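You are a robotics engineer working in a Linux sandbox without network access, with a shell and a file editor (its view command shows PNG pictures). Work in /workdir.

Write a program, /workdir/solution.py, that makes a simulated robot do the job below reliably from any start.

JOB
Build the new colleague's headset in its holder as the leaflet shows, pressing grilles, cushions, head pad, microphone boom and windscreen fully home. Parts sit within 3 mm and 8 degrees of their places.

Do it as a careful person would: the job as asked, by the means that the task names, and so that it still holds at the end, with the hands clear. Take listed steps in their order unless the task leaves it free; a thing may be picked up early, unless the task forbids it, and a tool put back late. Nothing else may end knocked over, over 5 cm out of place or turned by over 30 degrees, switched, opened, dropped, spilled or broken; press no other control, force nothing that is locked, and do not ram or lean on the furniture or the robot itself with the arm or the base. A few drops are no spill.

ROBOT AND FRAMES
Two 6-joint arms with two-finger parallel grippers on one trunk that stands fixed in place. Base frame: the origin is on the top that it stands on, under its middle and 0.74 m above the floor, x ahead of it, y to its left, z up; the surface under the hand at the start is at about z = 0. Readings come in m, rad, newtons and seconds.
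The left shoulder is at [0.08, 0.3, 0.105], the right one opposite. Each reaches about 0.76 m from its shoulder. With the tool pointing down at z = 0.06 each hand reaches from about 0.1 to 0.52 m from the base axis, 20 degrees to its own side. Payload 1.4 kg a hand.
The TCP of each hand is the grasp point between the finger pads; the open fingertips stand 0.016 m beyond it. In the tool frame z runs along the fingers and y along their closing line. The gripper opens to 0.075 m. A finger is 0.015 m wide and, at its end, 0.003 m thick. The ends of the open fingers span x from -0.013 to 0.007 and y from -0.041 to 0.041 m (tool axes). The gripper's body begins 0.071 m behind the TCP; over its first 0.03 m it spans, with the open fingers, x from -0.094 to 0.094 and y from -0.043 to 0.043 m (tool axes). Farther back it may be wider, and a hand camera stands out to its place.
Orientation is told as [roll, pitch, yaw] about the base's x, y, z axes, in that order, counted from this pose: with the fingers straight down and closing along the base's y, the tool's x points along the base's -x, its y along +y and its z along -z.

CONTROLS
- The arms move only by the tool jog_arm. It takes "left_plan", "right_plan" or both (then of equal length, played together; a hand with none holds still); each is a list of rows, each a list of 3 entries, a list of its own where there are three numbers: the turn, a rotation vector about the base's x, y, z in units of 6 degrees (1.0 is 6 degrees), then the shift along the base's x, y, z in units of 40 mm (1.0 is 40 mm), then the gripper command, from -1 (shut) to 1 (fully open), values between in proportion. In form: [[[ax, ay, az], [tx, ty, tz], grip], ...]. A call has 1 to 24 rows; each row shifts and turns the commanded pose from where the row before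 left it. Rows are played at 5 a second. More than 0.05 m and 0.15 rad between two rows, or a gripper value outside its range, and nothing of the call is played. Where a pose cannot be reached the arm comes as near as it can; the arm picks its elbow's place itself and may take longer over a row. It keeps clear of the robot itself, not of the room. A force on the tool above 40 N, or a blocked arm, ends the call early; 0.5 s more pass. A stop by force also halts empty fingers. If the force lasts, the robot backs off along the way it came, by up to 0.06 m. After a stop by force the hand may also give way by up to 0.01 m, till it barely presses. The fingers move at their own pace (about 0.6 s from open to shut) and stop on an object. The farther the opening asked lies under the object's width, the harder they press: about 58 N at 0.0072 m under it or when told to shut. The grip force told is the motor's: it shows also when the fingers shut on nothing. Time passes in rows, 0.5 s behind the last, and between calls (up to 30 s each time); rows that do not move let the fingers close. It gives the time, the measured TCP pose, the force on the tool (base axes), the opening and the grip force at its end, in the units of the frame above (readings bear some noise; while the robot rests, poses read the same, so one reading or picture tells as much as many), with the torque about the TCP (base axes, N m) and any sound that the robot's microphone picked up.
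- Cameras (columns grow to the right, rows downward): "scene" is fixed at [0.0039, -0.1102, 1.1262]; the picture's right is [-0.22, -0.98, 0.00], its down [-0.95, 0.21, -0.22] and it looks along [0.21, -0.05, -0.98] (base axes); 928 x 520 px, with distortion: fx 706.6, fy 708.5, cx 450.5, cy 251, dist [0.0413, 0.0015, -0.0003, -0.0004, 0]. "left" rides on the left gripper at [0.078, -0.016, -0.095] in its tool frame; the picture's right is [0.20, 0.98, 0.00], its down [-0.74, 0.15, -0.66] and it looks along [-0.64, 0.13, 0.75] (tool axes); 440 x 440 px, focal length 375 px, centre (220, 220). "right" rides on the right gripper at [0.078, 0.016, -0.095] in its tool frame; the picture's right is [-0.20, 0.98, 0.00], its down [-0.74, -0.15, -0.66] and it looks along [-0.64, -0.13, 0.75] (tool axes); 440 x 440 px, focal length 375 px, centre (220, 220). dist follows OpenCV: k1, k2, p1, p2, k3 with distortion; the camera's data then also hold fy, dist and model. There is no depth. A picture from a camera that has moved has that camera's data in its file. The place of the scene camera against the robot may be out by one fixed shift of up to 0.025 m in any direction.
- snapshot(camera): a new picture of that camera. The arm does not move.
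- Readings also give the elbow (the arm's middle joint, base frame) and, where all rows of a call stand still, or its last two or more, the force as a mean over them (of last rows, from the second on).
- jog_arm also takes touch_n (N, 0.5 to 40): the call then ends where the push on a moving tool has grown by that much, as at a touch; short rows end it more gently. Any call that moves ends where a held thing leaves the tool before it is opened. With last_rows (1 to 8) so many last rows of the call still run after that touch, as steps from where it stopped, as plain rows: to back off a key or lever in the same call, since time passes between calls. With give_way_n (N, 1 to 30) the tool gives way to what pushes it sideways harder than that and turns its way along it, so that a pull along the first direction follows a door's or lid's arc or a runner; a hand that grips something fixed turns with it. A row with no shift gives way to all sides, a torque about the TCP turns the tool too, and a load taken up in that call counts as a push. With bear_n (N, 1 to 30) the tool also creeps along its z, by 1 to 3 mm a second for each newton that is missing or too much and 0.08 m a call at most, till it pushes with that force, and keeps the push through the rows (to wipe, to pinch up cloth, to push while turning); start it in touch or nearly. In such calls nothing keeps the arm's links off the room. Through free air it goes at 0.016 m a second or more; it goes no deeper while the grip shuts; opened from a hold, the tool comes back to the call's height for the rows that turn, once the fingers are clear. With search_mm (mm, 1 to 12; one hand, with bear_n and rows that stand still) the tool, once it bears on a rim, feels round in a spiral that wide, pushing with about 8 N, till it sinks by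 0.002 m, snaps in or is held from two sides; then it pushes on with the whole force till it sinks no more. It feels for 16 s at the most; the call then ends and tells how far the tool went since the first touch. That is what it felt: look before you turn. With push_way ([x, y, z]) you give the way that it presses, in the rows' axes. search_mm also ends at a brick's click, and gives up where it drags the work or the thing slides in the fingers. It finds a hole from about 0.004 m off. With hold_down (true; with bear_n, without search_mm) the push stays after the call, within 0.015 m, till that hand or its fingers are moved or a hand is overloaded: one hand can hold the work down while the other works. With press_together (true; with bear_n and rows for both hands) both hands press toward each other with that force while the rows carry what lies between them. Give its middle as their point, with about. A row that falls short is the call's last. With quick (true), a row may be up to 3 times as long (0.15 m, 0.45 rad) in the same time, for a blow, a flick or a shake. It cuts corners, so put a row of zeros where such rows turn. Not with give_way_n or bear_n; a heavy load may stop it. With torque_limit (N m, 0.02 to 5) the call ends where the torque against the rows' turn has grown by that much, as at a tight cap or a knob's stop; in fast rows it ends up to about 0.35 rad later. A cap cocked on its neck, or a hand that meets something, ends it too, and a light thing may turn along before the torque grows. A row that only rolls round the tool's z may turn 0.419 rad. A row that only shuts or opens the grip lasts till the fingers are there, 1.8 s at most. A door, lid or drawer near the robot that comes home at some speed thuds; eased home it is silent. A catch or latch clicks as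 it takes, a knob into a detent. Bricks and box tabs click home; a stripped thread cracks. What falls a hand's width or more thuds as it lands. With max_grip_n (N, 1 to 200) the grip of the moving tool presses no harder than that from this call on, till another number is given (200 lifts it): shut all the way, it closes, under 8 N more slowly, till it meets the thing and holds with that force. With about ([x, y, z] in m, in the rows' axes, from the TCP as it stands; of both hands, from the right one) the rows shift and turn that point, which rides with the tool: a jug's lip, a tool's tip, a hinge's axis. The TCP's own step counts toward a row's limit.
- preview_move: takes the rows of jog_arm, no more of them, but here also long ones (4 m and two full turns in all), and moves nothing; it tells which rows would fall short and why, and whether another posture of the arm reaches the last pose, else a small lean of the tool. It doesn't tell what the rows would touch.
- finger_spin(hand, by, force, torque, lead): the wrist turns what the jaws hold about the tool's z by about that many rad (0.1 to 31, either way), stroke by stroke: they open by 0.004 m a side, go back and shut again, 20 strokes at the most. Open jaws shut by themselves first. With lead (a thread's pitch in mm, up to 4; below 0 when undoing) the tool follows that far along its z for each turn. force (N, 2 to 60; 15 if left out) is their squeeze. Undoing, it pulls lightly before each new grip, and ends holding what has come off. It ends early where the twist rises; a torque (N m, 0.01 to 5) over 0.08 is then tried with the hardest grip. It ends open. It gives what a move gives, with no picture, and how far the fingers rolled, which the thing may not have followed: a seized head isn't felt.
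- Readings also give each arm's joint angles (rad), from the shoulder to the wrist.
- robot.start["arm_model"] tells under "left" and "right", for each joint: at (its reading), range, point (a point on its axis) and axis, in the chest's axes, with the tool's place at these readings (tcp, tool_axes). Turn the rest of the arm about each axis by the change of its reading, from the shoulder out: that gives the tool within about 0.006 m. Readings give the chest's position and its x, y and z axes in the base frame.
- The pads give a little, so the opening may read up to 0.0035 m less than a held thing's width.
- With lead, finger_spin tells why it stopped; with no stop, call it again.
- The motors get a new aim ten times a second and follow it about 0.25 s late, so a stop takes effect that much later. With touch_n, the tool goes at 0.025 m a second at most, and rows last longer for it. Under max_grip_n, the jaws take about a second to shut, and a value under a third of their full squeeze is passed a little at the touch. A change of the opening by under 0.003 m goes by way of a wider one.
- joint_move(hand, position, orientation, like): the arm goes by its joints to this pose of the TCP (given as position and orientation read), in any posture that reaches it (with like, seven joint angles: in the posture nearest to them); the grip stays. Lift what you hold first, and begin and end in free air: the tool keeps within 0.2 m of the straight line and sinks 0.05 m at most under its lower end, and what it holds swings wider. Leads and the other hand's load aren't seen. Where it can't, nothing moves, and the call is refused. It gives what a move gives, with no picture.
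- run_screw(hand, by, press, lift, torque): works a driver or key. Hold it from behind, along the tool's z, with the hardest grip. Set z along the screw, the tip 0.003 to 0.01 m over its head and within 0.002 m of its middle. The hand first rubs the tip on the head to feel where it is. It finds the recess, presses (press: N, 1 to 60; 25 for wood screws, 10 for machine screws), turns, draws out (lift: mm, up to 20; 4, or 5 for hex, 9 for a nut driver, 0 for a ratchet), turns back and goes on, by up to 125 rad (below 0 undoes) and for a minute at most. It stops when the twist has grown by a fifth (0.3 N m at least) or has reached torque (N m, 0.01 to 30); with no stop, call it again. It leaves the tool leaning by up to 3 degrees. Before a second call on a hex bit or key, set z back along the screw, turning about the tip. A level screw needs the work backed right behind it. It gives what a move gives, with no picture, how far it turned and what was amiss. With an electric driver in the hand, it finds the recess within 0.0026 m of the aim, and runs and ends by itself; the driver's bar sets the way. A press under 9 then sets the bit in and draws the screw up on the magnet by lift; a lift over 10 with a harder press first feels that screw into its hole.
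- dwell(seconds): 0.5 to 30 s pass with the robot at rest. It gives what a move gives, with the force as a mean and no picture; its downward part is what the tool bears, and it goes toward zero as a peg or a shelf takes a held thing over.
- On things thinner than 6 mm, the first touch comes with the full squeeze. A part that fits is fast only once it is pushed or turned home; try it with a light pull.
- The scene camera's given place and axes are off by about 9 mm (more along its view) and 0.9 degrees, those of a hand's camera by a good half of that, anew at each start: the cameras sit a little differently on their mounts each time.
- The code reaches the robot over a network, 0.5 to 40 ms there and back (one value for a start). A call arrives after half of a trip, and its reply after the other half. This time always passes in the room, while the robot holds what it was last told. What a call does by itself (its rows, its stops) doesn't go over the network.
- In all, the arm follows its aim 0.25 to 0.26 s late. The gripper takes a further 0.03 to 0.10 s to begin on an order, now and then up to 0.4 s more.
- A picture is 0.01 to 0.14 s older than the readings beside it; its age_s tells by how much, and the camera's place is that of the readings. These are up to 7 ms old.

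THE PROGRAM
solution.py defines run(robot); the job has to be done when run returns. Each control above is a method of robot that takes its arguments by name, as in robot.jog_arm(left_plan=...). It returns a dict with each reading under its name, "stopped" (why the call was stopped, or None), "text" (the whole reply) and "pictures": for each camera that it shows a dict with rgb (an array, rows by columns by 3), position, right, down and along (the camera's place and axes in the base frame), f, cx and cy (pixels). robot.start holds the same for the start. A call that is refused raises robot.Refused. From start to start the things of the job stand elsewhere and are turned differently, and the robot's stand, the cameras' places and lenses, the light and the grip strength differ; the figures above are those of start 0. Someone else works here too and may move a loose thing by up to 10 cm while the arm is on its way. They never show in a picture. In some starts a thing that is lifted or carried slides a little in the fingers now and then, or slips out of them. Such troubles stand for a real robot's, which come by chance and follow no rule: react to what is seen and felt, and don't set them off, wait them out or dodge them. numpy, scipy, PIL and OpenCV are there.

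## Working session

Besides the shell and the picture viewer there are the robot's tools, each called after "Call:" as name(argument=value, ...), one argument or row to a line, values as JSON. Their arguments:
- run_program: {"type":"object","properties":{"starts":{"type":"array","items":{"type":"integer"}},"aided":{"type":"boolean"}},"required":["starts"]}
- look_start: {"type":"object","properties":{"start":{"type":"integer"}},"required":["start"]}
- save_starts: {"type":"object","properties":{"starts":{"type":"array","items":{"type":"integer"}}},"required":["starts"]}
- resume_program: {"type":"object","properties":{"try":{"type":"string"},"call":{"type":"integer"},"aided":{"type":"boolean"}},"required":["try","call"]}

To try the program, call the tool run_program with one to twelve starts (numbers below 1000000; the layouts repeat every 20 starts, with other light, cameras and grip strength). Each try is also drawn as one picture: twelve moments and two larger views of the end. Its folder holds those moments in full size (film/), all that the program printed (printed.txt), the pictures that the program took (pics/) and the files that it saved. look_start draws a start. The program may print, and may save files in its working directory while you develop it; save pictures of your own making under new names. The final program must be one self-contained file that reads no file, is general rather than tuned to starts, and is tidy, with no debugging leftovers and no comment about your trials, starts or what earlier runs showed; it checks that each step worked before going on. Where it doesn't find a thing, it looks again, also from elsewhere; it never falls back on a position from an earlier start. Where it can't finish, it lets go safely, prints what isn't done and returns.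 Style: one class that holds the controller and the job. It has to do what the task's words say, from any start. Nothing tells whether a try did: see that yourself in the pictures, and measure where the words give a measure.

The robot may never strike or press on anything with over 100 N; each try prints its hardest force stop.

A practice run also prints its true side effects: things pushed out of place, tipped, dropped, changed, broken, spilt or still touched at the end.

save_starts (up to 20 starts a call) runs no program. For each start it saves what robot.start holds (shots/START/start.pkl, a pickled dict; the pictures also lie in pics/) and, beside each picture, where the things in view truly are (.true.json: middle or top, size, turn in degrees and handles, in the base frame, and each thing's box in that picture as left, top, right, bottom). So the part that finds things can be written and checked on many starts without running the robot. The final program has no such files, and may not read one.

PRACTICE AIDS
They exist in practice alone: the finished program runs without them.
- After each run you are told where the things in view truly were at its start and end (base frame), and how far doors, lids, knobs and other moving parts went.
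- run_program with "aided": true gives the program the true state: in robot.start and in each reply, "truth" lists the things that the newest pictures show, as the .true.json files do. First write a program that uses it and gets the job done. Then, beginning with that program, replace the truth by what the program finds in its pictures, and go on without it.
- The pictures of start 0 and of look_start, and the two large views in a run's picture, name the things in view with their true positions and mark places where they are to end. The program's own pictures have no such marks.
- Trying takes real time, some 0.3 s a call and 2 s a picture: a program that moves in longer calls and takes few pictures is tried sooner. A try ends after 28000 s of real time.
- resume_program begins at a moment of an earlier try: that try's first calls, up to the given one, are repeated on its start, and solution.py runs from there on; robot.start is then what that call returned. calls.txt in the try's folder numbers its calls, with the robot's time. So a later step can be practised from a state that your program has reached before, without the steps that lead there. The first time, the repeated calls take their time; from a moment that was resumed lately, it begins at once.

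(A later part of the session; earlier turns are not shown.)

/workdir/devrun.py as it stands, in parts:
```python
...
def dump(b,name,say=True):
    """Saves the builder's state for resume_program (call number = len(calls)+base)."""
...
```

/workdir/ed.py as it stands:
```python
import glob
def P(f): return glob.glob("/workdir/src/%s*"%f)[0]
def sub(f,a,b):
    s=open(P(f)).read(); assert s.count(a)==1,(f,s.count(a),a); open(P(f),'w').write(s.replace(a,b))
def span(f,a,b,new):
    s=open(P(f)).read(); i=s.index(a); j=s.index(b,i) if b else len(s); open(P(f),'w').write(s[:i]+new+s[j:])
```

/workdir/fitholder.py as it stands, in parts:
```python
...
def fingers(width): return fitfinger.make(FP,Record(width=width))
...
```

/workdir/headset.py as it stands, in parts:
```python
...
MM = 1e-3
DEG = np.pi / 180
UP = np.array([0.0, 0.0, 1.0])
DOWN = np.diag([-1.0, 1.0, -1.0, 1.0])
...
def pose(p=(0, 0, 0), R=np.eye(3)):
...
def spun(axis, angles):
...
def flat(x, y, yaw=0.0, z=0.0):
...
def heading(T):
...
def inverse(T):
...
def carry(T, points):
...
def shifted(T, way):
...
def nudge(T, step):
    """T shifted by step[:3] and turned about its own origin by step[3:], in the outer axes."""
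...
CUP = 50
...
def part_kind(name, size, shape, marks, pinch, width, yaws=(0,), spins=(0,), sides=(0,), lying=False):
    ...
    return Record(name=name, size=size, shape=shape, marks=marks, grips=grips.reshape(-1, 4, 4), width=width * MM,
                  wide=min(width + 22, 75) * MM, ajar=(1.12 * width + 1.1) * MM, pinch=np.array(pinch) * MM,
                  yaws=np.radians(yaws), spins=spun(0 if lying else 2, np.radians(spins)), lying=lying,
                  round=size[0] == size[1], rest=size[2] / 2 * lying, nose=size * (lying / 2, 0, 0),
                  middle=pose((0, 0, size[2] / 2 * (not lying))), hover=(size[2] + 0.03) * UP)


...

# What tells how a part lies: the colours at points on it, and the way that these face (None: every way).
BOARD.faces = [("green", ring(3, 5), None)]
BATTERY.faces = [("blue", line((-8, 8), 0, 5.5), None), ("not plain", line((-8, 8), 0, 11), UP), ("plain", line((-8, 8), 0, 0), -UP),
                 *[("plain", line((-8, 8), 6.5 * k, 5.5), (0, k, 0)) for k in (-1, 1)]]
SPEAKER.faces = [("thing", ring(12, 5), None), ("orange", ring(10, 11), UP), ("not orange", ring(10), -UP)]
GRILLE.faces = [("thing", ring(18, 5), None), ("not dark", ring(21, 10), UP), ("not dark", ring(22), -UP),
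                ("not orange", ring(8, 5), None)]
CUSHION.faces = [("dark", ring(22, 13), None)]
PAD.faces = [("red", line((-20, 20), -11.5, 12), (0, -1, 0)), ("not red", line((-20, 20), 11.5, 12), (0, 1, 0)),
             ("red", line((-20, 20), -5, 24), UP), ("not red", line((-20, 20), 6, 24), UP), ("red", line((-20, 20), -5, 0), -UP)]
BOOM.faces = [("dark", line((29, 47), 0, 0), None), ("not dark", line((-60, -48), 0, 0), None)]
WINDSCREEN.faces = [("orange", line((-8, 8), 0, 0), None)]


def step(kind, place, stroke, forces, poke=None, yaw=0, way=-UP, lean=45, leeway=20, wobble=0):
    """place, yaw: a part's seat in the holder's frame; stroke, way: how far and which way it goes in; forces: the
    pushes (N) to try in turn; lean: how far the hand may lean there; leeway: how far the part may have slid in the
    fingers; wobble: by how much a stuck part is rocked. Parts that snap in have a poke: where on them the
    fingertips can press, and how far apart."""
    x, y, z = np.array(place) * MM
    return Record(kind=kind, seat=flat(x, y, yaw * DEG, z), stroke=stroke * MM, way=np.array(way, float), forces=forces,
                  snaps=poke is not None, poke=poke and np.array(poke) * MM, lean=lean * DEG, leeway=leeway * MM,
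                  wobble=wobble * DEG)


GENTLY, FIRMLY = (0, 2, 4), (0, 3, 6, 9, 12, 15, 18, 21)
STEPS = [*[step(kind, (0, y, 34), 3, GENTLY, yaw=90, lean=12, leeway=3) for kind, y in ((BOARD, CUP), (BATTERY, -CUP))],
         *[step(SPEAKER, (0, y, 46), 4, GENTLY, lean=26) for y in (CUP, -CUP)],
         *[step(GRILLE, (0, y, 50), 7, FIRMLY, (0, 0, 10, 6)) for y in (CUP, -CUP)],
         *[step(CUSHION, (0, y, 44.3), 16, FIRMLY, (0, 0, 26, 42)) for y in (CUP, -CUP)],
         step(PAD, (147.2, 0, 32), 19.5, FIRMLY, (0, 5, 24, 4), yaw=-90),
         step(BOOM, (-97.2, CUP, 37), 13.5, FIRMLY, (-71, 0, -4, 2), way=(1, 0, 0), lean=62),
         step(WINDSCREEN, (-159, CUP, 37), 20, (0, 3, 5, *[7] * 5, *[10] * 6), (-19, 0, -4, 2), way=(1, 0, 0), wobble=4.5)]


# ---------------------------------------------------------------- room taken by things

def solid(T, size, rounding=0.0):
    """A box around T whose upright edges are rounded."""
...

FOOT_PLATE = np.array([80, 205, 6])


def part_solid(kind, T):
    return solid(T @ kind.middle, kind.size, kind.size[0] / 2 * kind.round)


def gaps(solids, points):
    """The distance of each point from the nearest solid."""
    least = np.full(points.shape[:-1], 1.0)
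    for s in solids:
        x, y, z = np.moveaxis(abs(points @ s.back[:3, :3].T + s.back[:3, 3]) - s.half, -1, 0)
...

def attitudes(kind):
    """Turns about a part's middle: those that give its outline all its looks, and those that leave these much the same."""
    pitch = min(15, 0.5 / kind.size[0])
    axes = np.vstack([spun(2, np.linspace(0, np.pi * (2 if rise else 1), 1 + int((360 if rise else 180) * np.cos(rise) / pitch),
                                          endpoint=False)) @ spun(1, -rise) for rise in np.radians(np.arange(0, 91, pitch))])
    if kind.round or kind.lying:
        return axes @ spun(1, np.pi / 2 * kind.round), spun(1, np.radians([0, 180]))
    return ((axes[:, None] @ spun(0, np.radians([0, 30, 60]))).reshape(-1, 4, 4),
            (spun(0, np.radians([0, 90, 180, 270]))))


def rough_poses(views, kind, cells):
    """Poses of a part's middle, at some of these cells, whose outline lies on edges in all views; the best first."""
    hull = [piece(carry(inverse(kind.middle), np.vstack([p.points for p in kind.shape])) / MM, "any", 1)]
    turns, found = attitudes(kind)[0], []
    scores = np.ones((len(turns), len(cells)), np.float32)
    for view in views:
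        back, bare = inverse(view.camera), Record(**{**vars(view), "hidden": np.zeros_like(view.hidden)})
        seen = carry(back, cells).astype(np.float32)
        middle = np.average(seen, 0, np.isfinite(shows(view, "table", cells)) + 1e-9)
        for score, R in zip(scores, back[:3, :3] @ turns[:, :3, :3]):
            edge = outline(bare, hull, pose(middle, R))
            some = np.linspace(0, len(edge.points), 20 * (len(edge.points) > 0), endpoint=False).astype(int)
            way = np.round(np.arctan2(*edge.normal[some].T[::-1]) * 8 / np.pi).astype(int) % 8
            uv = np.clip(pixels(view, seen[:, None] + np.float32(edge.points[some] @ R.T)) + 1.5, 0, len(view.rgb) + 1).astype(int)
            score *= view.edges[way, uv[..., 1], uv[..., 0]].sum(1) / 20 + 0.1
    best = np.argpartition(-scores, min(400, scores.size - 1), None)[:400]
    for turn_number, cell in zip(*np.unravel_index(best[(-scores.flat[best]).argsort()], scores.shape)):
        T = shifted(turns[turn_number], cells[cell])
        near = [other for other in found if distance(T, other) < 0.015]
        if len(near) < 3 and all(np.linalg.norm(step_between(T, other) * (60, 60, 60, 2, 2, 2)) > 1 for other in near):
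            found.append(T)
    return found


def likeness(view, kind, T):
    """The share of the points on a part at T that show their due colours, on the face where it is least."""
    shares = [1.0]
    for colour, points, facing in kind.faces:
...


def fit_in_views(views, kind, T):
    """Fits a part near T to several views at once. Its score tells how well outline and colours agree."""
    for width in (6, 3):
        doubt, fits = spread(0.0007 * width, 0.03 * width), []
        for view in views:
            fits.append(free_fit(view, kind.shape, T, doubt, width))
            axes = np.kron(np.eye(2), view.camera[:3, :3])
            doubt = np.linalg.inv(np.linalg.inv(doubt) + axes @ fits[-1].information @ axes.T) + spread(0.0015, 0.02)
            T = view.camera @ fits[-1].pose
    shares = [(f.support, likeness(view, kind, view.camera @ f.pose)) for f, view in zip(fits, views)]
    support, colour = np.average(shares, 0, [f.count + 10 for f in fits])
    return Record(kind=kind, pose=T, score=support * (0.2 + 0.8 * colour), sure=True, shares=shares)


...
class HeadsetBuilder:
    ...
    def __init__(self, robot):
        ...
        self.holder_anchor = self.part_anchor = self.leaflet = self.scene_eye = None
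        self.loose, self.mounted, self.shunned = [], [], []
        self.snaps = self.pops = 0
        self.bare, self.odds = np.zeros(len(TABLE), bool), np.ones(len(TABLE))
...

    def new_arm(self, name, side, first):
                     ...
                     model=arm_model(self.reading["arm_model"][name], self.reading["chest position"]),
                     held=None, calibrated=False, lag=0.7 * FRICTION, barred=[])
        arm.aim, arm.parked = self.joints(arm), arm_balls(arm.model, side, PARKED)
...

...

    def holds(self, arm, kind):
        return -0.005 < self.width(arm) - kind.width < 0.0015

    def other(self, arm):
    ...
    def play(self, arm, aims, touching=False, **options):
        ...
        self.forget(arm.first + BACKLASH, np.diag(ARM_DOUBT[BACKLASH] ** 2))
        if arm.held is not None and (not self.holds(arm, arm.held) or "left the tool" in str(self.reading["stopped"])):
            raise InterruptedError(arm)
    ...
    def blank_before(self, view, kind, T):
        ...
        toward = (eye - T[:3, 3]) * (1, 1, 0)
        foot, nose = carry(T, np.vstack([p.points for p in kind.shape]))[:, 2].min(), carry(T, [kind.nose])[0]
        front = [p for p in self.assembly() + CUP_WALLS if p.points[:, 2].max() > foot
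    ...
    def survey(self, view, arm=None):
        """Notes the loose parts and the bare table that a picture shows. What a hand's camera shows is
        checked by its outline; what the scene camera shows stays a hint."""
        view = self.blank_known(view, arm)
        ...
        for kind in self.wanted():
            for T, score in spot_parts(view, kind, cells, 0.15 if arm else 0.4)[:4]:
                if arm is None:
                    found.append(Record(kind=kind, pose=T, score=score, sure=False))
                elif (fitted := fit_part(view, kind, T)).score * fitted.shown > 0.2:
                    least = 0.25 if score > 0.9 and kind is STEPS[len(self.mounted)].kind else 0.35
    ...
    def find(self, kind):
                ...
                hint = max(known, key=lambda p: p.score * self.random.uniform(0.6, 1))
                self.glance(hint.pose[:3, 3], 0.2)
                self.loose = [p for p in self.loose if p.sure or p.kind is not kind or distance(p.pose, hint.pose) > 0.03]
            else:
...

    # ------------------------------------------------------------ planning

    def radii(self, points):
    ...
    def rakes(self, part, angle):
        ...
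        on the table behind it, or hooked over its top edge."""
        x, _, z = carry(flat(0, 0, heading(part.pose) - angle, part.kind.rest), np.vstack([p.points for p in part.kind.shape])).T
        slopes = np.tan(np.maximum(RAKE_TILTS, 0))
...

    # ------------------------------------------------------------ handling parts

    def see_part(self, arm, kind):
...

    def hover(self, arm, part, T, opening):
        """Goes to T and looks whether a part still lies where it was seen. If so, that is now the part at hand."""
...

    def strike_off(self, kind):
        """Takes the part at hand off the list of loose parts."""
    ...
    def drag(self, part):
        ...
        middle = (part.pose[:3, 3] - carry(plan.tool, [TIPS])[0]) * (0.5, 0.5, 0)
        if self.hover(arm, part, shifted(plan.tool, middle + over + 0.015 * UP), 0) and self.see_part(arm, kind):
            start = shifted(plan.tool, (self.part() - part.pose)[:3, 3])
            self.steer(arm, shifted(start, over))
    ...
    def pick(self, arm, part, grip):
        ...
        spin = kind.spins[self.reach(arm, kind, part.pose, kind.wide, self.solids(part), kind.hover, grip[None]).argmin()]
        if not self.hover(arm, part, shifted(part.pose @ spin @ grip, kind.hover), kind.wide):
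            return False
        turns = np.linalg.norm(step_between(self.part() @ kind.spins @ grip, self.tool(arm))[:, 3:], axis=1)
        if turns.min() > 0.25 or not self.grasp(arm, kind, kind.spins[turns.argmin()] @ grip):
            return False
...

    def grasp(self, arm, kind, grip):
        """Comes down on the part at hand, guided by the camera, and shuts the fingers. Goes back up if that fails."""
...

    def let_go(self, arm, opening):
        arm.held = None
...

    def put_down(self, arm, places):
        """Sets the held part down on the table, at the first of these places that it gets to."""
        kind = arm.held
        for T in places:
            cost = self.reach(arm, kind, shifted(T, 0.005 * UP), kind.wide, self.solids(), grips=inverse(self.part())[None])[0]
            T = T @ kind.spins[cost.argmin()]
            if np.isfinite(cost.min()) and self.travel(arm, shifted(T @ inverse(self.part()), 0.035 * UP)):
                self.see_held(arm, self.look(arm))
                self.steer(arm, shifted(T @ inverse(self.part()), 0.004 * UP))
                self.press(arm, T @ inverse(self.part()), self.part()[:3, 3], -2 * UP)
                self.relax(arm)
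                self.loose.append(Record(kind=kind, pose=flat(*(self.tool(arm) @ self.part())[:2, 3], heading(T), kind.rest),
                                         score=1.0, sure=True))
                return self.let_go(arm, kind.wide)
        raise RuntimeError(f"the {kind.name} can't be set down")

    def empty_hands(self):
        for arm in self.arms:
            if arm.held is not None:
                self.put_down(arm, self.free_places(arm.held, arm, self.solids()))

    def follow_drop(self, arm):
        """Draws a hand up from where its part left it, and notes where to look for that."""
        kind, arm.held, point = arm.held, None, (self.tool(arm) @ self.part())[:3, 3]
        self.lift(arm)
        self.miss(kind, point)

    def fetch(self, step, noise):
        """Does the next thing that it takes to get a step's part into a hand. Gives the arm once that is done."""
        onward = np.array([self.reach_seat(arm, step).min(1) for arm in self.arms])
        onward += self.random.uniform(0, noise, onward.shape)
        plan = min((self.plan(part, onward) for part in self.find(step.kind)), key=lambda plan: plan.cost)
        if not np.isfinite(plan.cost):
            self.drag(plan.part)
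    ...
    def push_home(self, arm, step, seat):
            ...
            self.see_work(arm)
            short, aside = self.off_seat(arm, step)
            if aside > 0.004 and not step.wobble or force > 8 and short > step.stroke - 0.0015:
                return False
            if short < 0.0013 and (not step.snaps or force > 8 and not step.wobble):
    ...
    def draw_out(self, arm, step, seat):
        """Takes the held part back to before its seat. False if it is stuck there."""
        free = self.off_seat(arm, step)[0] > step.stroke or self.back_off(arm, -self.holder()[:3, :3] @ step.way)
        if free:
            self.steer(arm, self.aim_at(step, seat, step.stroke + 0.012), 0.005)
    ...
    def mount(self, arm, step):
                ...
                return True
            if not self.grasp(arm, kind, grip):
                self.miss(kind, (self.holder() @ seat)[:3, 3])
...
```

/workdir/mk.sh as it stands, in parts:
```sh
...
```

View /workdir/v/a.png

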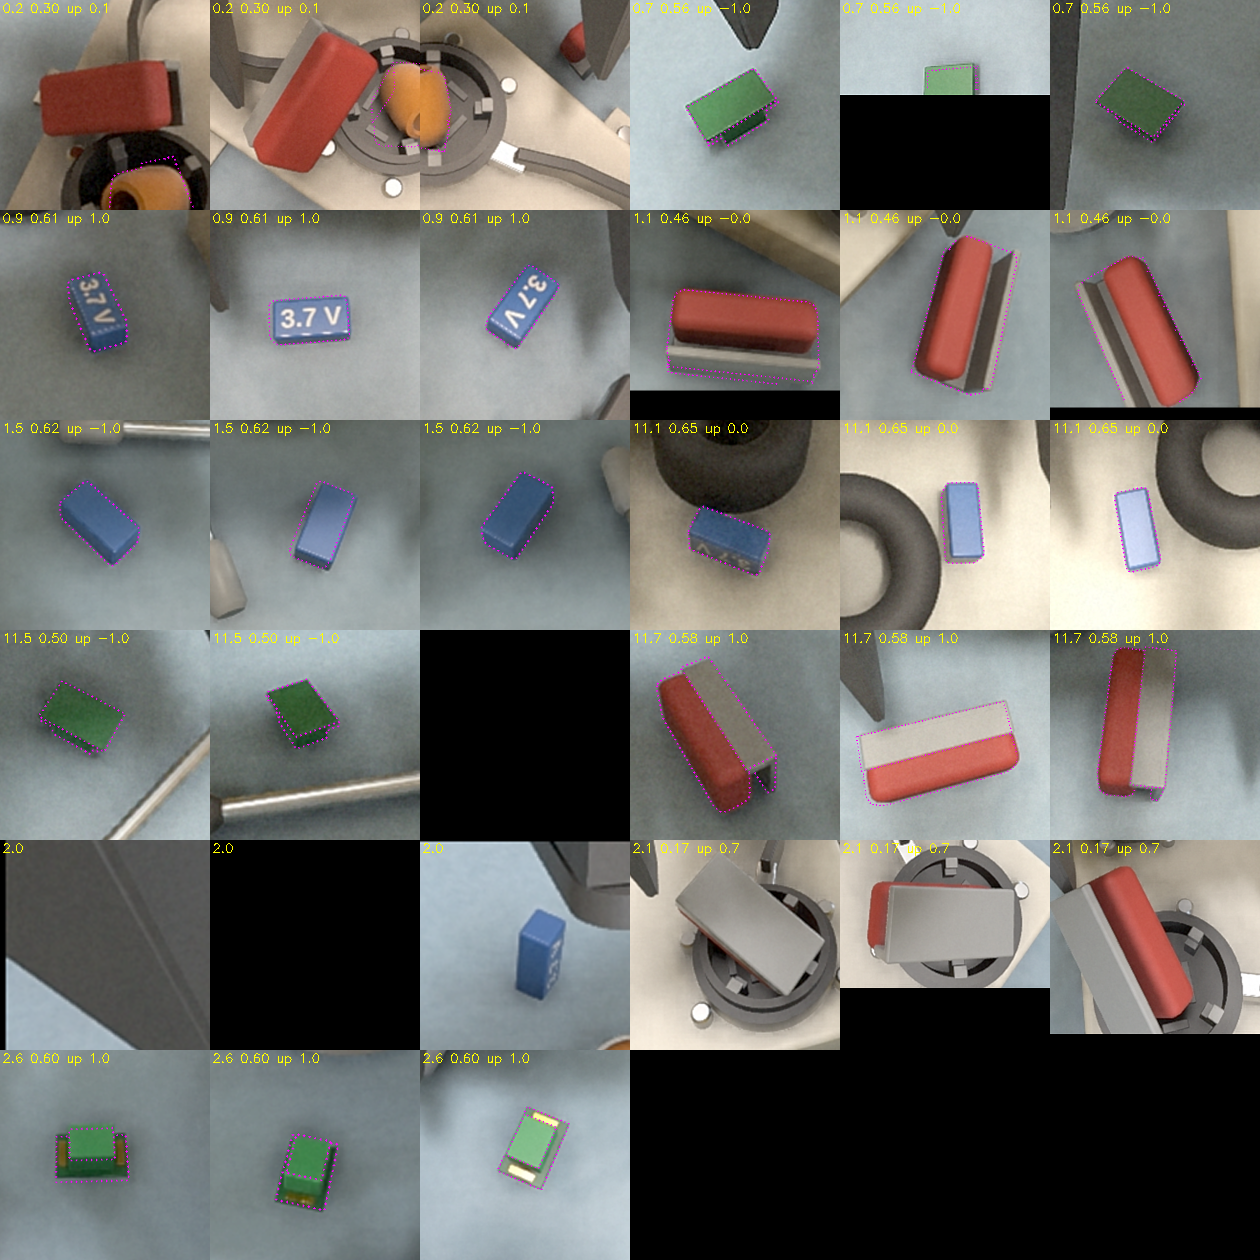

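```bash
cd /workdir && rm -rf src_ctx8 && cp -r src src_ctx8 && cp headset.py headset039.py && python3 - <<'E'
from ed import *
# ---- shapes
sub('2','''                  wide=min(width + 22, 75) * MM, ajar=(1.12 * width + 1.1) * MM, pinch=np.array(pinch) * MM,
''','''                  caught=np.array([width - 5, width + 1.5]) * MM, wide=min(width + 22, 75) * MM, ajar=(1.12 * width + 1.1) * MM,
                  pinch=np.array(pinch) * MM, hull=np.vstack([p.points for p in shape]),
''')
sub('2','''                  middle=pose((0, 0, size[2] / 2 * (not lying))), hover=(size[2] + 0.03) * UP)
''','''                  middle=pose((0, 0, size[2] / 2 * (not lying))), hover=(size[2] + 0.03) * UP,
                  core=pose((pinch[0] * MM, 0, 0) if lying else (0, 0, size[2] / 2)))
''')
span('2','# What tells how a part lies','def step(','''# What tells how a part lies: the colours at points on it, and the way that these face (None: every way).
BOARD.faces = [("green", ring(3, 5), None)]
BATTERY.faces = [("blue", line((-8, 8), 0, 5.5), None), ("not plain", line((-8, 8), 0, 11), UP), ("plain", line((-8, 8), 0, 0), -UP),
                 *[("plain", line((-8, 8), 6.5 * k, 5.5), (0, k, 0)) for k in (-1, 1)]]
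SPEAKER.faces = [("thing", ring(12, 5), None), ("orange", ring(10, 11), UP), ("not orange", ring(10), -UP)]
GRILLE.faces = [("thing", ring(18, 5), None), ("not dark", ring(21, 10), UP), ("not dark", ring(22), -UP),
                ("not orange", ring(8, 5), None)]
CUSHION.faces = [("dark", ring(20, 18), None)]
PAD.faces = [("red", line((-20, 20), -11.5, 12), (0, -1, 0)), ("not red", line((-20, 20), 11.5, 12), (0, 1, 0)),
             ("red", line((-20, 20), -5, 24), UP), ("not red", line((-20, 20), 6, 24), UP), ("red", line((-20, 20), -5, 0), -UP)]
BOOM.faces = [("dark", line((29, 47), 0, 0), None), ("not dark", line((-60, -48), 0, 0), None)]
WINDSCREEN.faces = [("orange", line((-8, 8), 0, 0), None)]


def slant(kind, T):
    """By how much a part at T is tipped from the way it should lie."""
    return np.arccos(np.clip(np.hypot(T[..., 0, 0], T[..., 1, 0]) if kind.lying else T[..., 2, 2], -1, 1))


def lies_flat(kind, T):
    return slant(kind, T) < 0.2 and abs(T[2, 3] - kind.rest) < 0.008


def grips_anyhow(kind, T):
    """For each way in which the fingers may close on a part that lies anyhow at T: its width, the grips and their cost,
    which is low for a deep, upright grip from which the hand can turn the part right."""
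    ways = np.roll(ring(1, count=24), int(kind.lying), 1) if kind.round or kind.lying else np.r_[np.eye(3), -np.eye(3)]
    heights, tilts = np.arange(0, 0.007, 0.002), np.radians(np.arange(-48, 49, 6))
    for way in ways[abs(ways @ T[2, :3]) < 0.6]:
        x, y, z = T[:3, :3] @ way
        level = pose((T @ kind.core)[:3, 3]) @ spun(2, np.arctan2(-x, y)) @ spun(0, np.arcsin(z))
        tools = level @ pose(np.outer(heights, UP))[:, None] @ spun(1, tilts) @ DOWN @ pose(-PADS)
        after = slant(kind, spun(1, tilts)[:, None, None] @ DOWN @ inverse(tools) @ T).min(0)
        cost = 2 * after + 1 + tools[..., 2, 2] + 50 * heights[:, None] + abs(z)
        yield kind.width if kind.round or kind.lying else kind.size @ abs(way), (inverse(T) @ tools).reshape(-1, 4, 4), cost.ravel()


''')
sub('2','''

FOOT_PLATE = np.array([80, 205, 6])
''','''FOOT_PLATE = np.array([80, 205, 6])

# The headset's frame in detail, in the holder's frame: walls, posts and floors of the cups, the socket and the band.
FRAME_SOLIDS = [solid(T @ pose((x * MM, 0, 0)), np.multiply(size, MM), rounding * MM) for side in (-1, 1)
                for x, size, rounding, angles in ((23.9, (3.2, 9, 100), 0, range(0, 360, 20)), (0, (66, 66, 74), 33, [0]),
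                                                  (27, (3.6, 10, 88), 0, range(0, 360, 20)), (20, (5, 5, 100), 0, range(45, 360, 90)))
                for T in flat(0, side * CUP * MM, np.radians(angles))]
FRAME_SOLIDS += [solid(pose((-0.036, CUP * MM, 0)), (0.022, 0.015, 0.087))]
FRAME_SOLIDS += [solid(flat(*(a + b) / 2, np.arctan2(*(b - a)[::-1])), (np.linalg.norm(b - a), 0.005, 0.103))
                 for a, b in zip(BAND * MM, BAND[1:] * MM)]
''')
# ---- pictures
span('3','def attitudes(','def likeness(','''def attitudes(kind):
    """Turns about a part's core: those that give its outline all its looks, and those that leave these much the same."""
    pitch, flips = min(15, 0.5 / kind.size[0]), spun(1, np.radians(HALF_TURN))
    axes = np.vstack([spun(2, np.linspace(0, np.pi * (2 if rise else 1), 1 + int((360 if rise else 180) * np.cos(rise) / pitch),
                                          endpoint=False)) @ spun(1, -rise) for rise in np.radians(np.arange(0, 91, pitch))])
    if kind.lying:
        return (axes[:, None] @ flips).reshape(-1, 4, 4), flips
    if kind.round:
        return axes @ spun(1, np.pi / 2), flips
    return ((axes[:, None] @ spun(0, np.radians([0, 30, 60]))).reshape(-1, 4, 4),
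            (flips[:, None] @ spun(0, np.radians([0, 90, 180, 270]))).reshape(-1, 4, 4))


def rough_poses(views, kind, cells):
    """Poses of a part's core, at some of these cells, whose outline lies on edges in all views; the best first."""
    hull = [piece(carry(inverse(kind.core), kind.hull) / MM, "any", 1)]
    turns, found = attitudes(kind)[0], []
    scores = np.ones((len(turns), len(cells)), np.float32)
    for view in views:
        back, bare = inverse(view.camera), Record(**{**vars(view), "hidden": np.zeros_like(view.hidden)})
        seen = carry(back, cells).astype(np.float32)
        middle = np.average(seen, 0, np.isfinite(shows(view, "table", cells)) + 1e-9)
        for score, R in zip(scores, back[:3, :3] @ turns[:, :3, :3]):
            edge = outline(bare, hull, pose(middle, R))
            some = np.linspace(0, len(edge.points), 20 * (len(edge.points) > 0), endpoint=False).astype(int)
            way = np.round(np.arctan2(*edge.normal[some].T[::-1]) * 8 / np.pi).astype(int) % 8
            uv = np.clip(pixels(view, seen[:, None] + np.float32(edge.points[some] @ R.T)) + 1.5, 0, len(view.rgb) + 1).astype(int)
            score *= view.edges[way, uv[..., 1], uv[..., 0]].sum(1) / 20 + 0.1
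    best = np.argpartition(-scores, min(600, scores.size - 1), None)[:600]
    for turn_number, cell in zip(*np.unravel_index(best[(-scores.flat[best]).argsort()], scores.shape)):
        T = shifted(turns[turn_number], cells[cell])
        near = [other for other in found if distance(T, other) < 0.015]
        if len(near) < 4 and all(np.linalg.norm(step_between(T, other) * (60, 60, 60, 2, 2, 2)) > 1 for other in near):
            found.append(T)
    return found


''')
span('3','def fit_in_views(',None,'''def fit_in_views(views, kind, T):
    """Fits a part near T to several views at once. Its score counts how much more of its outline agrees than chance gives."""
    for width in (6, 3):
        doubt, fits = spread(0.0007 * width, 0.03 * width), []
        for view in views:
            fits.append(free_fit(view, kind.shape, T, doubt, width))
            axes = np.kron(np.eye(2), view.camera[:3, :3])
            doubt = np.linalg.inv(np.linalg.inv(doubt) + axes @ fits[-1].information @ axes.T) + spread(0.0015, 0.02)
            T = view.camera @ fits[-1].pose
    score = sum(f.count * (f.support * (0.2 + 0.8 * likeness(view, kind, view.camera @ f.pose)) - 0.22) for f, view in zip(fits, views))
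    return Record(kind=kind, pose=T, score=score, sure=True, fits=fits)
''')
# ---- control
sub('4','''        self.loose, self.mounted, self.shunned = [], [], []
''','''        self.loose, self.mounted, self.shunned, self.dropped = [], [], [], set()
''')
sub('4','''held=None, calibrated=False,''','''held=None, caught=None, calibrated=False,''')
sub('4','''    def holds(self, arm, kind):
        return -0.005 < self.width(arm) - kind.width < 0.0015
''','''    def holds(self, arm):
        return arm.caught[0] < self.width(arm) < arm.caught[1]
''')
sub('4','not self.holds(arm, arm.held) or','not self.holds(arm) or')
sub('5','''carry(T, np.vstack([p.points for p in kind.shape]))[:, 2].min()''','''carry(T, kind.hull)[:, 2].min()''')
sub('6','''heading(part.pose) - angle, part.kind.rest), np.vstack([p.points for p in part.kind.shape])).T''','''heading(part.pose) - angle, part.kind.rest), part.kind.hull).T''')
sub('5','''        checked by its outline; what the scene camera shows stays a hint."""''','''        checked by its outline; what the scene camera shows stays a hint, as does all that may be a fallen part."""''')
sub('5','''            for T, score in spot_parts(view, kind, cells, 0.15 if arm else 0.4)[:4]:
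                if arm is None:
                    found.append(Record(kind=kind, pose=T, score=score, sure=False))
                elif''','''            spots, fell = spot_parts(view, kind, cells, 0.15 if arm else 0.4)[:4], kind.name in self.dropped
            if fell and not kind.lying:
                spots += spot(view, [(kind.faces[0][0], ring(4, 8)), ("table", ring(kind.size[0] / 2 / MM + 14))], cells, [0], 0.4)[:6]
            for T, score in spots:
                if arm is None or fell:
                    found.append(Record(kind=kind, pose=T, score=score, sure=False))
                elif''')
sub('6','''                self.glance(hint.pose[:3, 3], 0.2)
''','''                if kind.name in self.dropped:
                    self.rummage(kind, (hint.pose @ kind.core)[:3, 3])
                else:
                    self.glance(hint.pose[:3, 3], 0.2)
''')
sub('6','''    # ------------------------------------------------------------ planning
''','''    def look_around(self, point, span):
        """Views of a point from three sides, with a map of the edges that aren't the headset's."""
        arm, views = self.arms[abs(self.radii(point) - 0.3).argmin()], []
        self.prepare(arm)
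        arm.grip = OPEN
        radial = np.arctan2(*(point[:2] - arm.model.point[0, :2])[::-1])
        for roll in (0, -75, 75):
            view = self.look_from(arm, *self.outlooks(arm, point, span, radial + np.radians([-20, 0, 20]) + roll * DEG))
            if view is None:
                continue
            if len(outline(view, self.assembly(), inverse(view.camera) @ self.holder()).points) > 250:
                self.see_holder(arm, view)
            self.survey(view, arm)
            view.hidden |= self.arms_in(view, arm)
            views.append(view)
        return views

    def locate(self, kind, point, reach, views):
        """The separate poses, within reach of a point, at which these views show a part that lies anyhow; the best first."""
        masked, solids, pitch = [], self.solids(frame=False), np.clip(kind.size[0] / 8, 0.003, 0.005)
        for view in views:
            T, known = inverse(view.camera) @ self.holder(), np.zeros_like(view.hidden)
            known[tuple(np.int32(np.round(pixels(view, carry(T, outline(view, PLATE_SHAPE + self.assembly(), T).points)))).T[::-1])] = True
            view.edges = edge_map(view, grown(known, 2))
            masked.append(Record(**{**vars(view), "hidden": view.hidden | grown(known, 2)}))
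        cells = box(*[np.arange(-reach, reach, pitch)] * 2, np.arange(0.005, 0.095, pitch)) + point * (1, 1, 0)
        cells = cells[(gaps(solids, cells) > 0.002) & (np.minimum(gaps(self.solids(), cells), cells[:, 2]) < kind.size[0] / 2 + 0.003)]
        seen = np.array([shows(view, kind.faces[0][0], cells[:, None] + ring(0.38 * kind.size[1], count=6) @ view.camera[:3, :3].T)
                         for view in views]).reshape(-1, len(cells), 6)
        count = np.isfinite(seen).sum((0, 2))
        cells = cells[(count > 8) & (np.nansum(seen, (0, 2)) > count * (0.2 if kind is PAD else 0.6))]
        fits, found = [], []
        for T in rough_poses(views, kind, cells)[:8] if len(cells) else []:
            free = [self.blank_before(view, kind, T @ inverse(kind.core)) for view in masked]
            fits += [fit_in_views(free, kind, T @ flip @ inverse(kind.core)) for flip in attitudes(kind)[1]]
        for part in sorted(fits, key=lambda part: -part.score):
            if gaps(solids, (part.pose @ kind.core)[:3, 3]) > 0 and all(distance(part.pose, p.pose) > kind.size[0] for p in found):
                found.append(part)
        return found

    def rummage(self, kind, point):
        """Looks around a point for a part that fell, and then closely at what may be it. True if it is found."""
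        before = len([p for p in self.loose if p.sure and p.kind is kind])
        for hint in self.locate(kind, point, 0.13, self.look_around(point, 0.25))[:3]:
            point = (hint.pose @ kind.core)[:3, 3]
            for part in self.locate(kind, point, 0.03, self.look_around(point, 0.17))[:1] if hint.score > 0 else []:
                if part.score > 15:
                    if lies_flat(kind, part.pose):
                        part.pose = flat(*part.pose[:2, 3], heading(part.pose), kind.rest)
                    self.loose.append(part)
        return len([p for p in self.loose if p.sure and p.kind is kind]) > before

    # ------------------------------------------------------------ planning
''')
sub('6','''    # ------------------------------------------------------------ handling parts
''','''    def plan_salvage(self, part):
        """The cheapest way to take a part that lies anyhow. The fingers may graze the headset's frame."""
        solids, plans = self.solids(part, frame=False), []
        for width, grips, strain in grips_anyhow(part.kind, part.pose):
            tools = part.pose @ grips
            for arm in self.arms:
                for play in (0.014, 0.007):
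                    opening = min(width + play, OPEN)
                    balls = np.vstack(hand_balls(arm.side, opening))
                    room = (gaps(FRAME_SOLIDS, carry(inverse(self.holder()) @ tools, balls[:, :3])) - balls[:, 3]).min(1)
                    cost = (strain + self.rate(arm, tools, opening, solids) + np.maximum(1 - room / 0.002, 0) ** 2 - 60 * play
                            + self.rate(arm, shifted(tools, part.kind.hover), opening, solids) + self.random.uniform(0, 0.2)
                            + 3 * max(self.radii(part.pose[:3, 3])[int(arm.side > 0)] - 0.4, 0))
                    plans.append(Record(cost=cost.min(), arm=arm, grip=grips[cost.argmin()], width=width, opening=opening))
        return min(plans, key=lambda plan: plan.cost, default=Record(cost=np.inf))

    def tipped_places(self, arm):
        """Poses on the bare table that the held part can take with the hand aslant, the most upright first."""
        kind, solids = arm.held, self.solids()
        parts = (spun(2, np.radians(ANY_TURN[::3]))[:, None] @ spun(1, np.radians(np.arange(-70, 71, 5))) @ DOWN @ self.part())
        parts = shifted(parts, -(parts @ kind.middle)[..., :3, 3] * (1, 1, 0) - carry(parts, kind.hull)[..., 2:].min(-2) * UP)
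        spots = np.unique(self.free_places(kind, arm, solids)[:, :3, 3] * (1, 1, 0), axis=0)
        parts = shifted(parts, spots[:, None, None]).reshape(-1, 4, 4)
        cost = self.rate(arm, shifted(parts @ inverse(self.part()), 0.002 * UP), self.release_width(arm), solids, 0.002)
        cost += 3 * slant(kind, parts) + 15 * np.maximum(0.1 - gaps(solids, parts[:, :3, 3]), 0)
        return parts[cost.argsort()[:10]]

    # ------------------------------------------------------------ handling parts
''')
span('6','    def hover(','    def strike_off','''    def hover(self, arm, T, opening):
        """Goes to T with the fingers open this wide. False if the hand doesn't get there."""
        arm.grip = opening
        if not self.travel(arm, T):
            arm.barred.append(self.solve(arm, T)[0])
            return False
        if abs(self.width(arm) - opening) > 0.002:
            self.set_grip(arm, opening)
        return True

    def still_there(self, arm, part):
        """Looks whether a part still lies where it was seen, if only half in view. If so, that is now the part at hand."""
        kind, view = part.kind, self.look(arm)
        self.loose = [p for p in self.loose if p.kind is not kind or distance(p.pose, part.pose) > 0.015]
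        self.survey(view, arm)
        near = [p for p in self.loose if p.kind is kind and p.sure and distance(p.pose, part.pose) < 0.04]
        if not near:
            found = fit_part(self.blank_known(view, arm), kind, part.pose)
            near = [Record(kind=kind, pose=laid_flat(view, found.pose, kind.rest), score=found.score, sure=True)]
            if min(found.support, found.shown, likeness(view, kind, near[0].pose)) < 0.3:
                arm.barred.append(self.joints(arm))
                self.miss(kind, part.pose[:3, 3])
                return False
            self.loose += near
        self.part_anchor = near[0].pose
        self.forget(PART, spread((0.005, 0.005, 0.0002), (0.002, 0.002, 0.1)))
        return distance(near[0].pose, part.pose) < 0.015

''')
sub('6','''        if self.hover(arm, part, shifted(plan.tool, middle + over + 0.015 * UP), 0) and self.see_part(arm, kind):
''','''        if (self.hover(arm, shifted(plan.tool, middle + over + 0.015 * UP), 0) and self.still_there(arm, part)
                and self.see_part(arm, kind)):
''')
sub('6','''        if not self.hover(arm, part, shifted(part.pose @ spin @ grip, kind.hover), kind.wide):
''','''        if not (self.hover(arm, shifted(part.pose @ spin @ grip, kind.hover), kind.wide) and self.still_there(arm, part)):
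''')
sub('6','''kind.spins[turns.argmin()] @ grip):''','''kind.spins[turns.argmin()] @ grip, kind.caught):''')
span('6','    def grasp(','    def let_go','''    def salvage(self, part):
        """Takes a part that lies askew or on the holder, and sets it down on the table as upright as the hand can turn it."""
        kind, plan = part.kind, self.plan_salvage(part)
        if not np.isfinite(plan.cost):
            return self.shunned.append(part.pose)
        arm = plan.arm
        self.prepare(arm)
        if not self.hover(arm, shifted(part.pose @ plan.grip, kind.hover), plan.opening):
            return
        self.part_anchor = part.pose
        self.forget(PART, spread(0.003, 0.05))
        if self.see_part(arm, kind) and self.grasp(arm, kind, plan.grip, (0.6 * plan.width, plan.width + 0.003)):
            if self.back_off(arm, UP):
                self.lift(arm)
                self.see_held(arm, self.look(arm))
                return self.put_down(arm, self.tipped_places(arm))
            self.let_go(arm, plan.opening)
        self.strike_off(kind)
        self.miss(kind, part.pose[:3, 3])

    def grasp(self, arm, kind, grip, caught):
        """Comes down on the part at hand, guided by the camera, and shuts the fingers. Goes back up if that fails.
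        caught: between which widths the fingers hold the part."""
        across, opening = (self.part() @ grip)[:3, 1], arm.grip
        there = all(self.steer(arm, shifted(self.part() @ grip, height * (UP - across * across[2]))) and self.see_part(arm, kind)
                    for height in (kind.size[2] + 0.01, 0.003))
        there = there and (not lies_flat(kind, self.part()) or self.feel_table(arm)) and self.steer(arm, self.part() @ grip)
        for tolerance in (0.0012, 0.0015, 0.0018, 0.0022, 0.003) if there else ():
            self.see_part(arm, kind)
            if self.trim(arm, self.part() @ grip, PADS, -UP, tolerance, 0.7 * tolerance):
                break
        if not there or distance(self.tool(arm), self.part() @ grip) > 0.004:
            arm.barred.append(self.solve(arm, self.part() @ grip)[0])
            self.lift(arm)
            return False
        slip, arm.caught = step_between(inverse(grip), inverse(self.tool(arm)) @ self.part()), caught
        self.set_grip(arm, 0, max_grip_n=30)
        self.strike_off(kind)
        if not self.holds(arm):
            self.miss(kind, self.part()[:3, 3])
            self.let_go(arm, opening)
            return False
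        arm.held, self.part_anchor = kind, nudge(inverse(grip), slip * (1, 0, 1, kind.round, 1, kind.round))
        self.forget(PART, spread((0.001, 0.0005, 0.0006), (0.015, 0.03, 0.03)))
        return True

    def release_width(self, arm):
        return min(self.width(arm) + 0.023, OPEN)

''')
span('6','    def put_down(','    def fetch','''    def put_down(self, arm, places):
        """Sets the held part down on the table, at the first of these places that it gets to."""
        kind, opening = arm.held, self.release_width(arm)
        for T in places:
            cost = self.reach(arm, kind, shifted(T, 0.005 * UP), opening, self.solids(), grips=inverse(self.part())[None])[0]
            T = T @ kind.spins[cost.argmin()]
            if np.isfinite(cost.min()) and self.travel(arm, shifted(T @ inverse(self.part()), 0.035 * UP)):
                self.see_held(arm, self.look(arm))
                self.steer(arm, shifted(T @ inverse(self.part()), 0.004 * UP))
                self.press(arm, T @ inverse(self.part()), self.part()[:3, 3], -2 * UP)
                self.relax(arm)
                self.loose.append(Record(kind=kind, pose=flat(*(self.tool(arm) @ self.part())[:2, 3], heading(T), kind.rest),
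                                         score=1.0, sure=kind.name not in self.dropped))
                return self.let_go(arm, opening)
        raise RuntimeError(f"the {kind.name} can't be set down")

    def empty_hands(self):
        for arm in self.arms:
            if arm.held is not None:
                self.put_down(arm, [*self.free_places(arm.held, arm, self.solids()), *self.tipped_places(arm)])

    def follow_drop(self, arm):
        """Draws a hand up from where its part left it, and looks for that: below, and in the headset if that is near."""
        kind, arm.held, point = arm.held, None, (self.tool(arm) @ self.part())[:3, 3] * (1, 1, 0)
        self.lift(arm)
        self.dropped.add(kind.name)
        if not self.rummage(kind, point + 0.02 * UP):
            self.miss(kind, point)
            if np.linalg.norm(point - self.holder()[:3, 3]) < 0.25:
                self.rummage(kind, carry(self.holder(), [(0.04, 0, 0.04)])[0])

''')
sub('6','''        plan = min((self.plan(part, onward) for part in self.find(step.kind)), key=lambda plan: plan.cost)
''','''        parts = self.find(step.kind)
        for part in parts:
            if not lies_flat(part.kind, part.pose):
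                return self.salvage(part)
        plan = min((self.plan(part, onward) for part in parts), key=lambda plan: plan.cost)
''')
sub('7','''            if not self.grasp(arm, kind, grip):''','''            if not self.grasp(arm, kind, grip, kind.caught):''')
sub('7','''        free = self.off_seat(arm, step)[0] > step.stroke or self.back_off(arm, -self.holder()[:3, :3] @ step.way)
''','''        short, aside = self.off_seat(arm, step)
        free = short > step.stroke or step.kind.lying and aside > 0.005 or self.back_off(arm, -self.holder()[:3, :3] @ step.way)
''')
E
sh mk.sh; cat > loc.py <<'E'
from tosslib import *
import sys
st=pickle.load(open('shots/0/start.pkl','rb'))
def builder(c):
    b=HeadsetBuilder(Record(start=st)); b.holder_anchor=c.views[-1].holder; b.leaflet=c.leaflet; b.info=''
    for v in c.views: v.camera=b.holder_anchor@inverse(v.holder)@v.camera
    return b
if __name__=='__main__':
    C=cases(); k=int(sys.argv[1]); res={}
    for c in C[k::2]:
        if len(sys.argv)>2 and not any(a in c.kind.name or a==c.id[4:] for a in sys.argv[2:]): continue
        b=builder(c); t=time.process_time(); F=b.locate(c.kind,c.point,.13,c.views); res[c.id]=[{**vars(f),'kind':0} for f in F]
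        mid=lambda f:(f.pose@c.kind.middle)[:3,3]
        print(c.id[9:],c.kind.name[:7],'ON' if c.on else '','t%.0f'%(time.process_time()-t),*['| %.0f err %.0f up %.2f'%(f.score,np.linalg.norm(mid(f)-c.true)*1000,f.pose[2,2]) for f in F[:3]],flush=True)
    pickle.dump(res,open('/tmp/loc%d.pkl'%k,'wb'))
E
sed -i 's/c.id\[9:\]/c.id[4:]/' loc.py; (python3 loc.py 0 > /tmp/loc0.txt 2>&1 &); python3 loc.py 1 > /tmp/loc1.txt 2>&1; sleep 15; sort -k2,2 -s /tmp/loc0.txt /tmp/loc1.txt
```

```text
1.5 battery  t3 | 60 err 4 up -1.00
11.1 battery ON t4 | 66 err 6 up 0.02
0.9 battery  t3 | 62 err 3 up 1.00
2.0 battery ON t1
0.8 cushion  t2 | 43 err 16 up 0.46
1.3 cushion  t3 | 217 err 6 up -0.95
0.5 cushion  t2 | 208 err 3 up -1.00
1.6 cushion  t0
11.0 cushion ON t3 | 212 err 5 up 1.00
11.2 cushion ON t5 | 153 err 46 up 1.00 | -40 err 2 up -0.99
0.10 grille  t2 | 7 err 274 up 0.69 | 2 err 227 up -0.70
11.3 grille ON t15 | 21 err 6 up 0.58 | -59 err 60 up -0.98
0.3 grille ON t10 | 96 err 3 up 0.81 | 9 err 78 up 0.01
1.4 grille  t4 | 49 err 7 up 1.00 | -56 err 85 up -0.90
2.4 grille  t3 | 164 err 1 up 1.00
0.2 head pa ON t8 | 39 err 1 up -0.10
1.1 head pa ON t8 | 131 err 8 up -1.00
11.7 head pa  t7 | 163 err 8 up 1.00
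2.1 head pa ON t7 | 39 err 9 up -0.14
0.6 microph  t11 | 2 err 89 up -0.98
11.4 microph  t6 | 139 err 14 up -1.00 | -8 err 137 up 0.85
11.5 radio b  t2 | 35 err 9 up -1.00
0.7 radio b  t3 | 62 err 5 up -1.00
2.6 radio b  t3 | 81 err 4 up 1.00
0.4 speaker  t1 | 97 err 5 up 0.97
1.7 speaker  t2 | 9 err 8 up -0.96 | -14 err 137 up -0.87
11.9 speaker  t2 | 70 err 9 up 1.00 | -1 err 147 up -0.70
0.1 speaker ON t6 | 17 err 4 up -1.00 | 2 err 170 up 0.44
1.0 speaker ON t6 | 31 err 8 up 0.41 | 2 err 89 up -0.27
11.8 speaker  t1 | 77 err 8 up 1.00
2.8 speaker  t2 | 20 err 548 up -0.99 | 1 err 392 up -0.27 | -1 err 401 up -0.65
0.0 windscr ON t2 | 42 err 2 up -1.00
1.2 windscr ON t2 | 62 err 9 up 1.00 | 9 err 93 up 0.94
11.6 windscr  t2 | 35 err 9 up -1.00 | 12 err 204 up 0.85
2.2 windscr ON t2 | 45 err 4 up 0.94
```

```bash
cd /workdir && sleep 5; grep -E "^2\.[3579]" /tmp/loc0.txt /tmp/loc1.txt; python3 locshow.py grille 0.1 1.0 1.7 0.6 11.2 0.2 2.1
```

```text
/tmp/loc0.txt:2.3 grille  t4 | 224 err 148 up 1.00 | 52 err 4 up -0.98
/tmp/loc0.txt:2.5 cushion  t2 | 25 err 8 up 0.68
/tmp/loc0.txt:2.7 speaker  t1 | 60 err 7 up 0.90
/tmp/loc0.txt:2.9 cushion  t2 | 294 err 6 up -1.00
```

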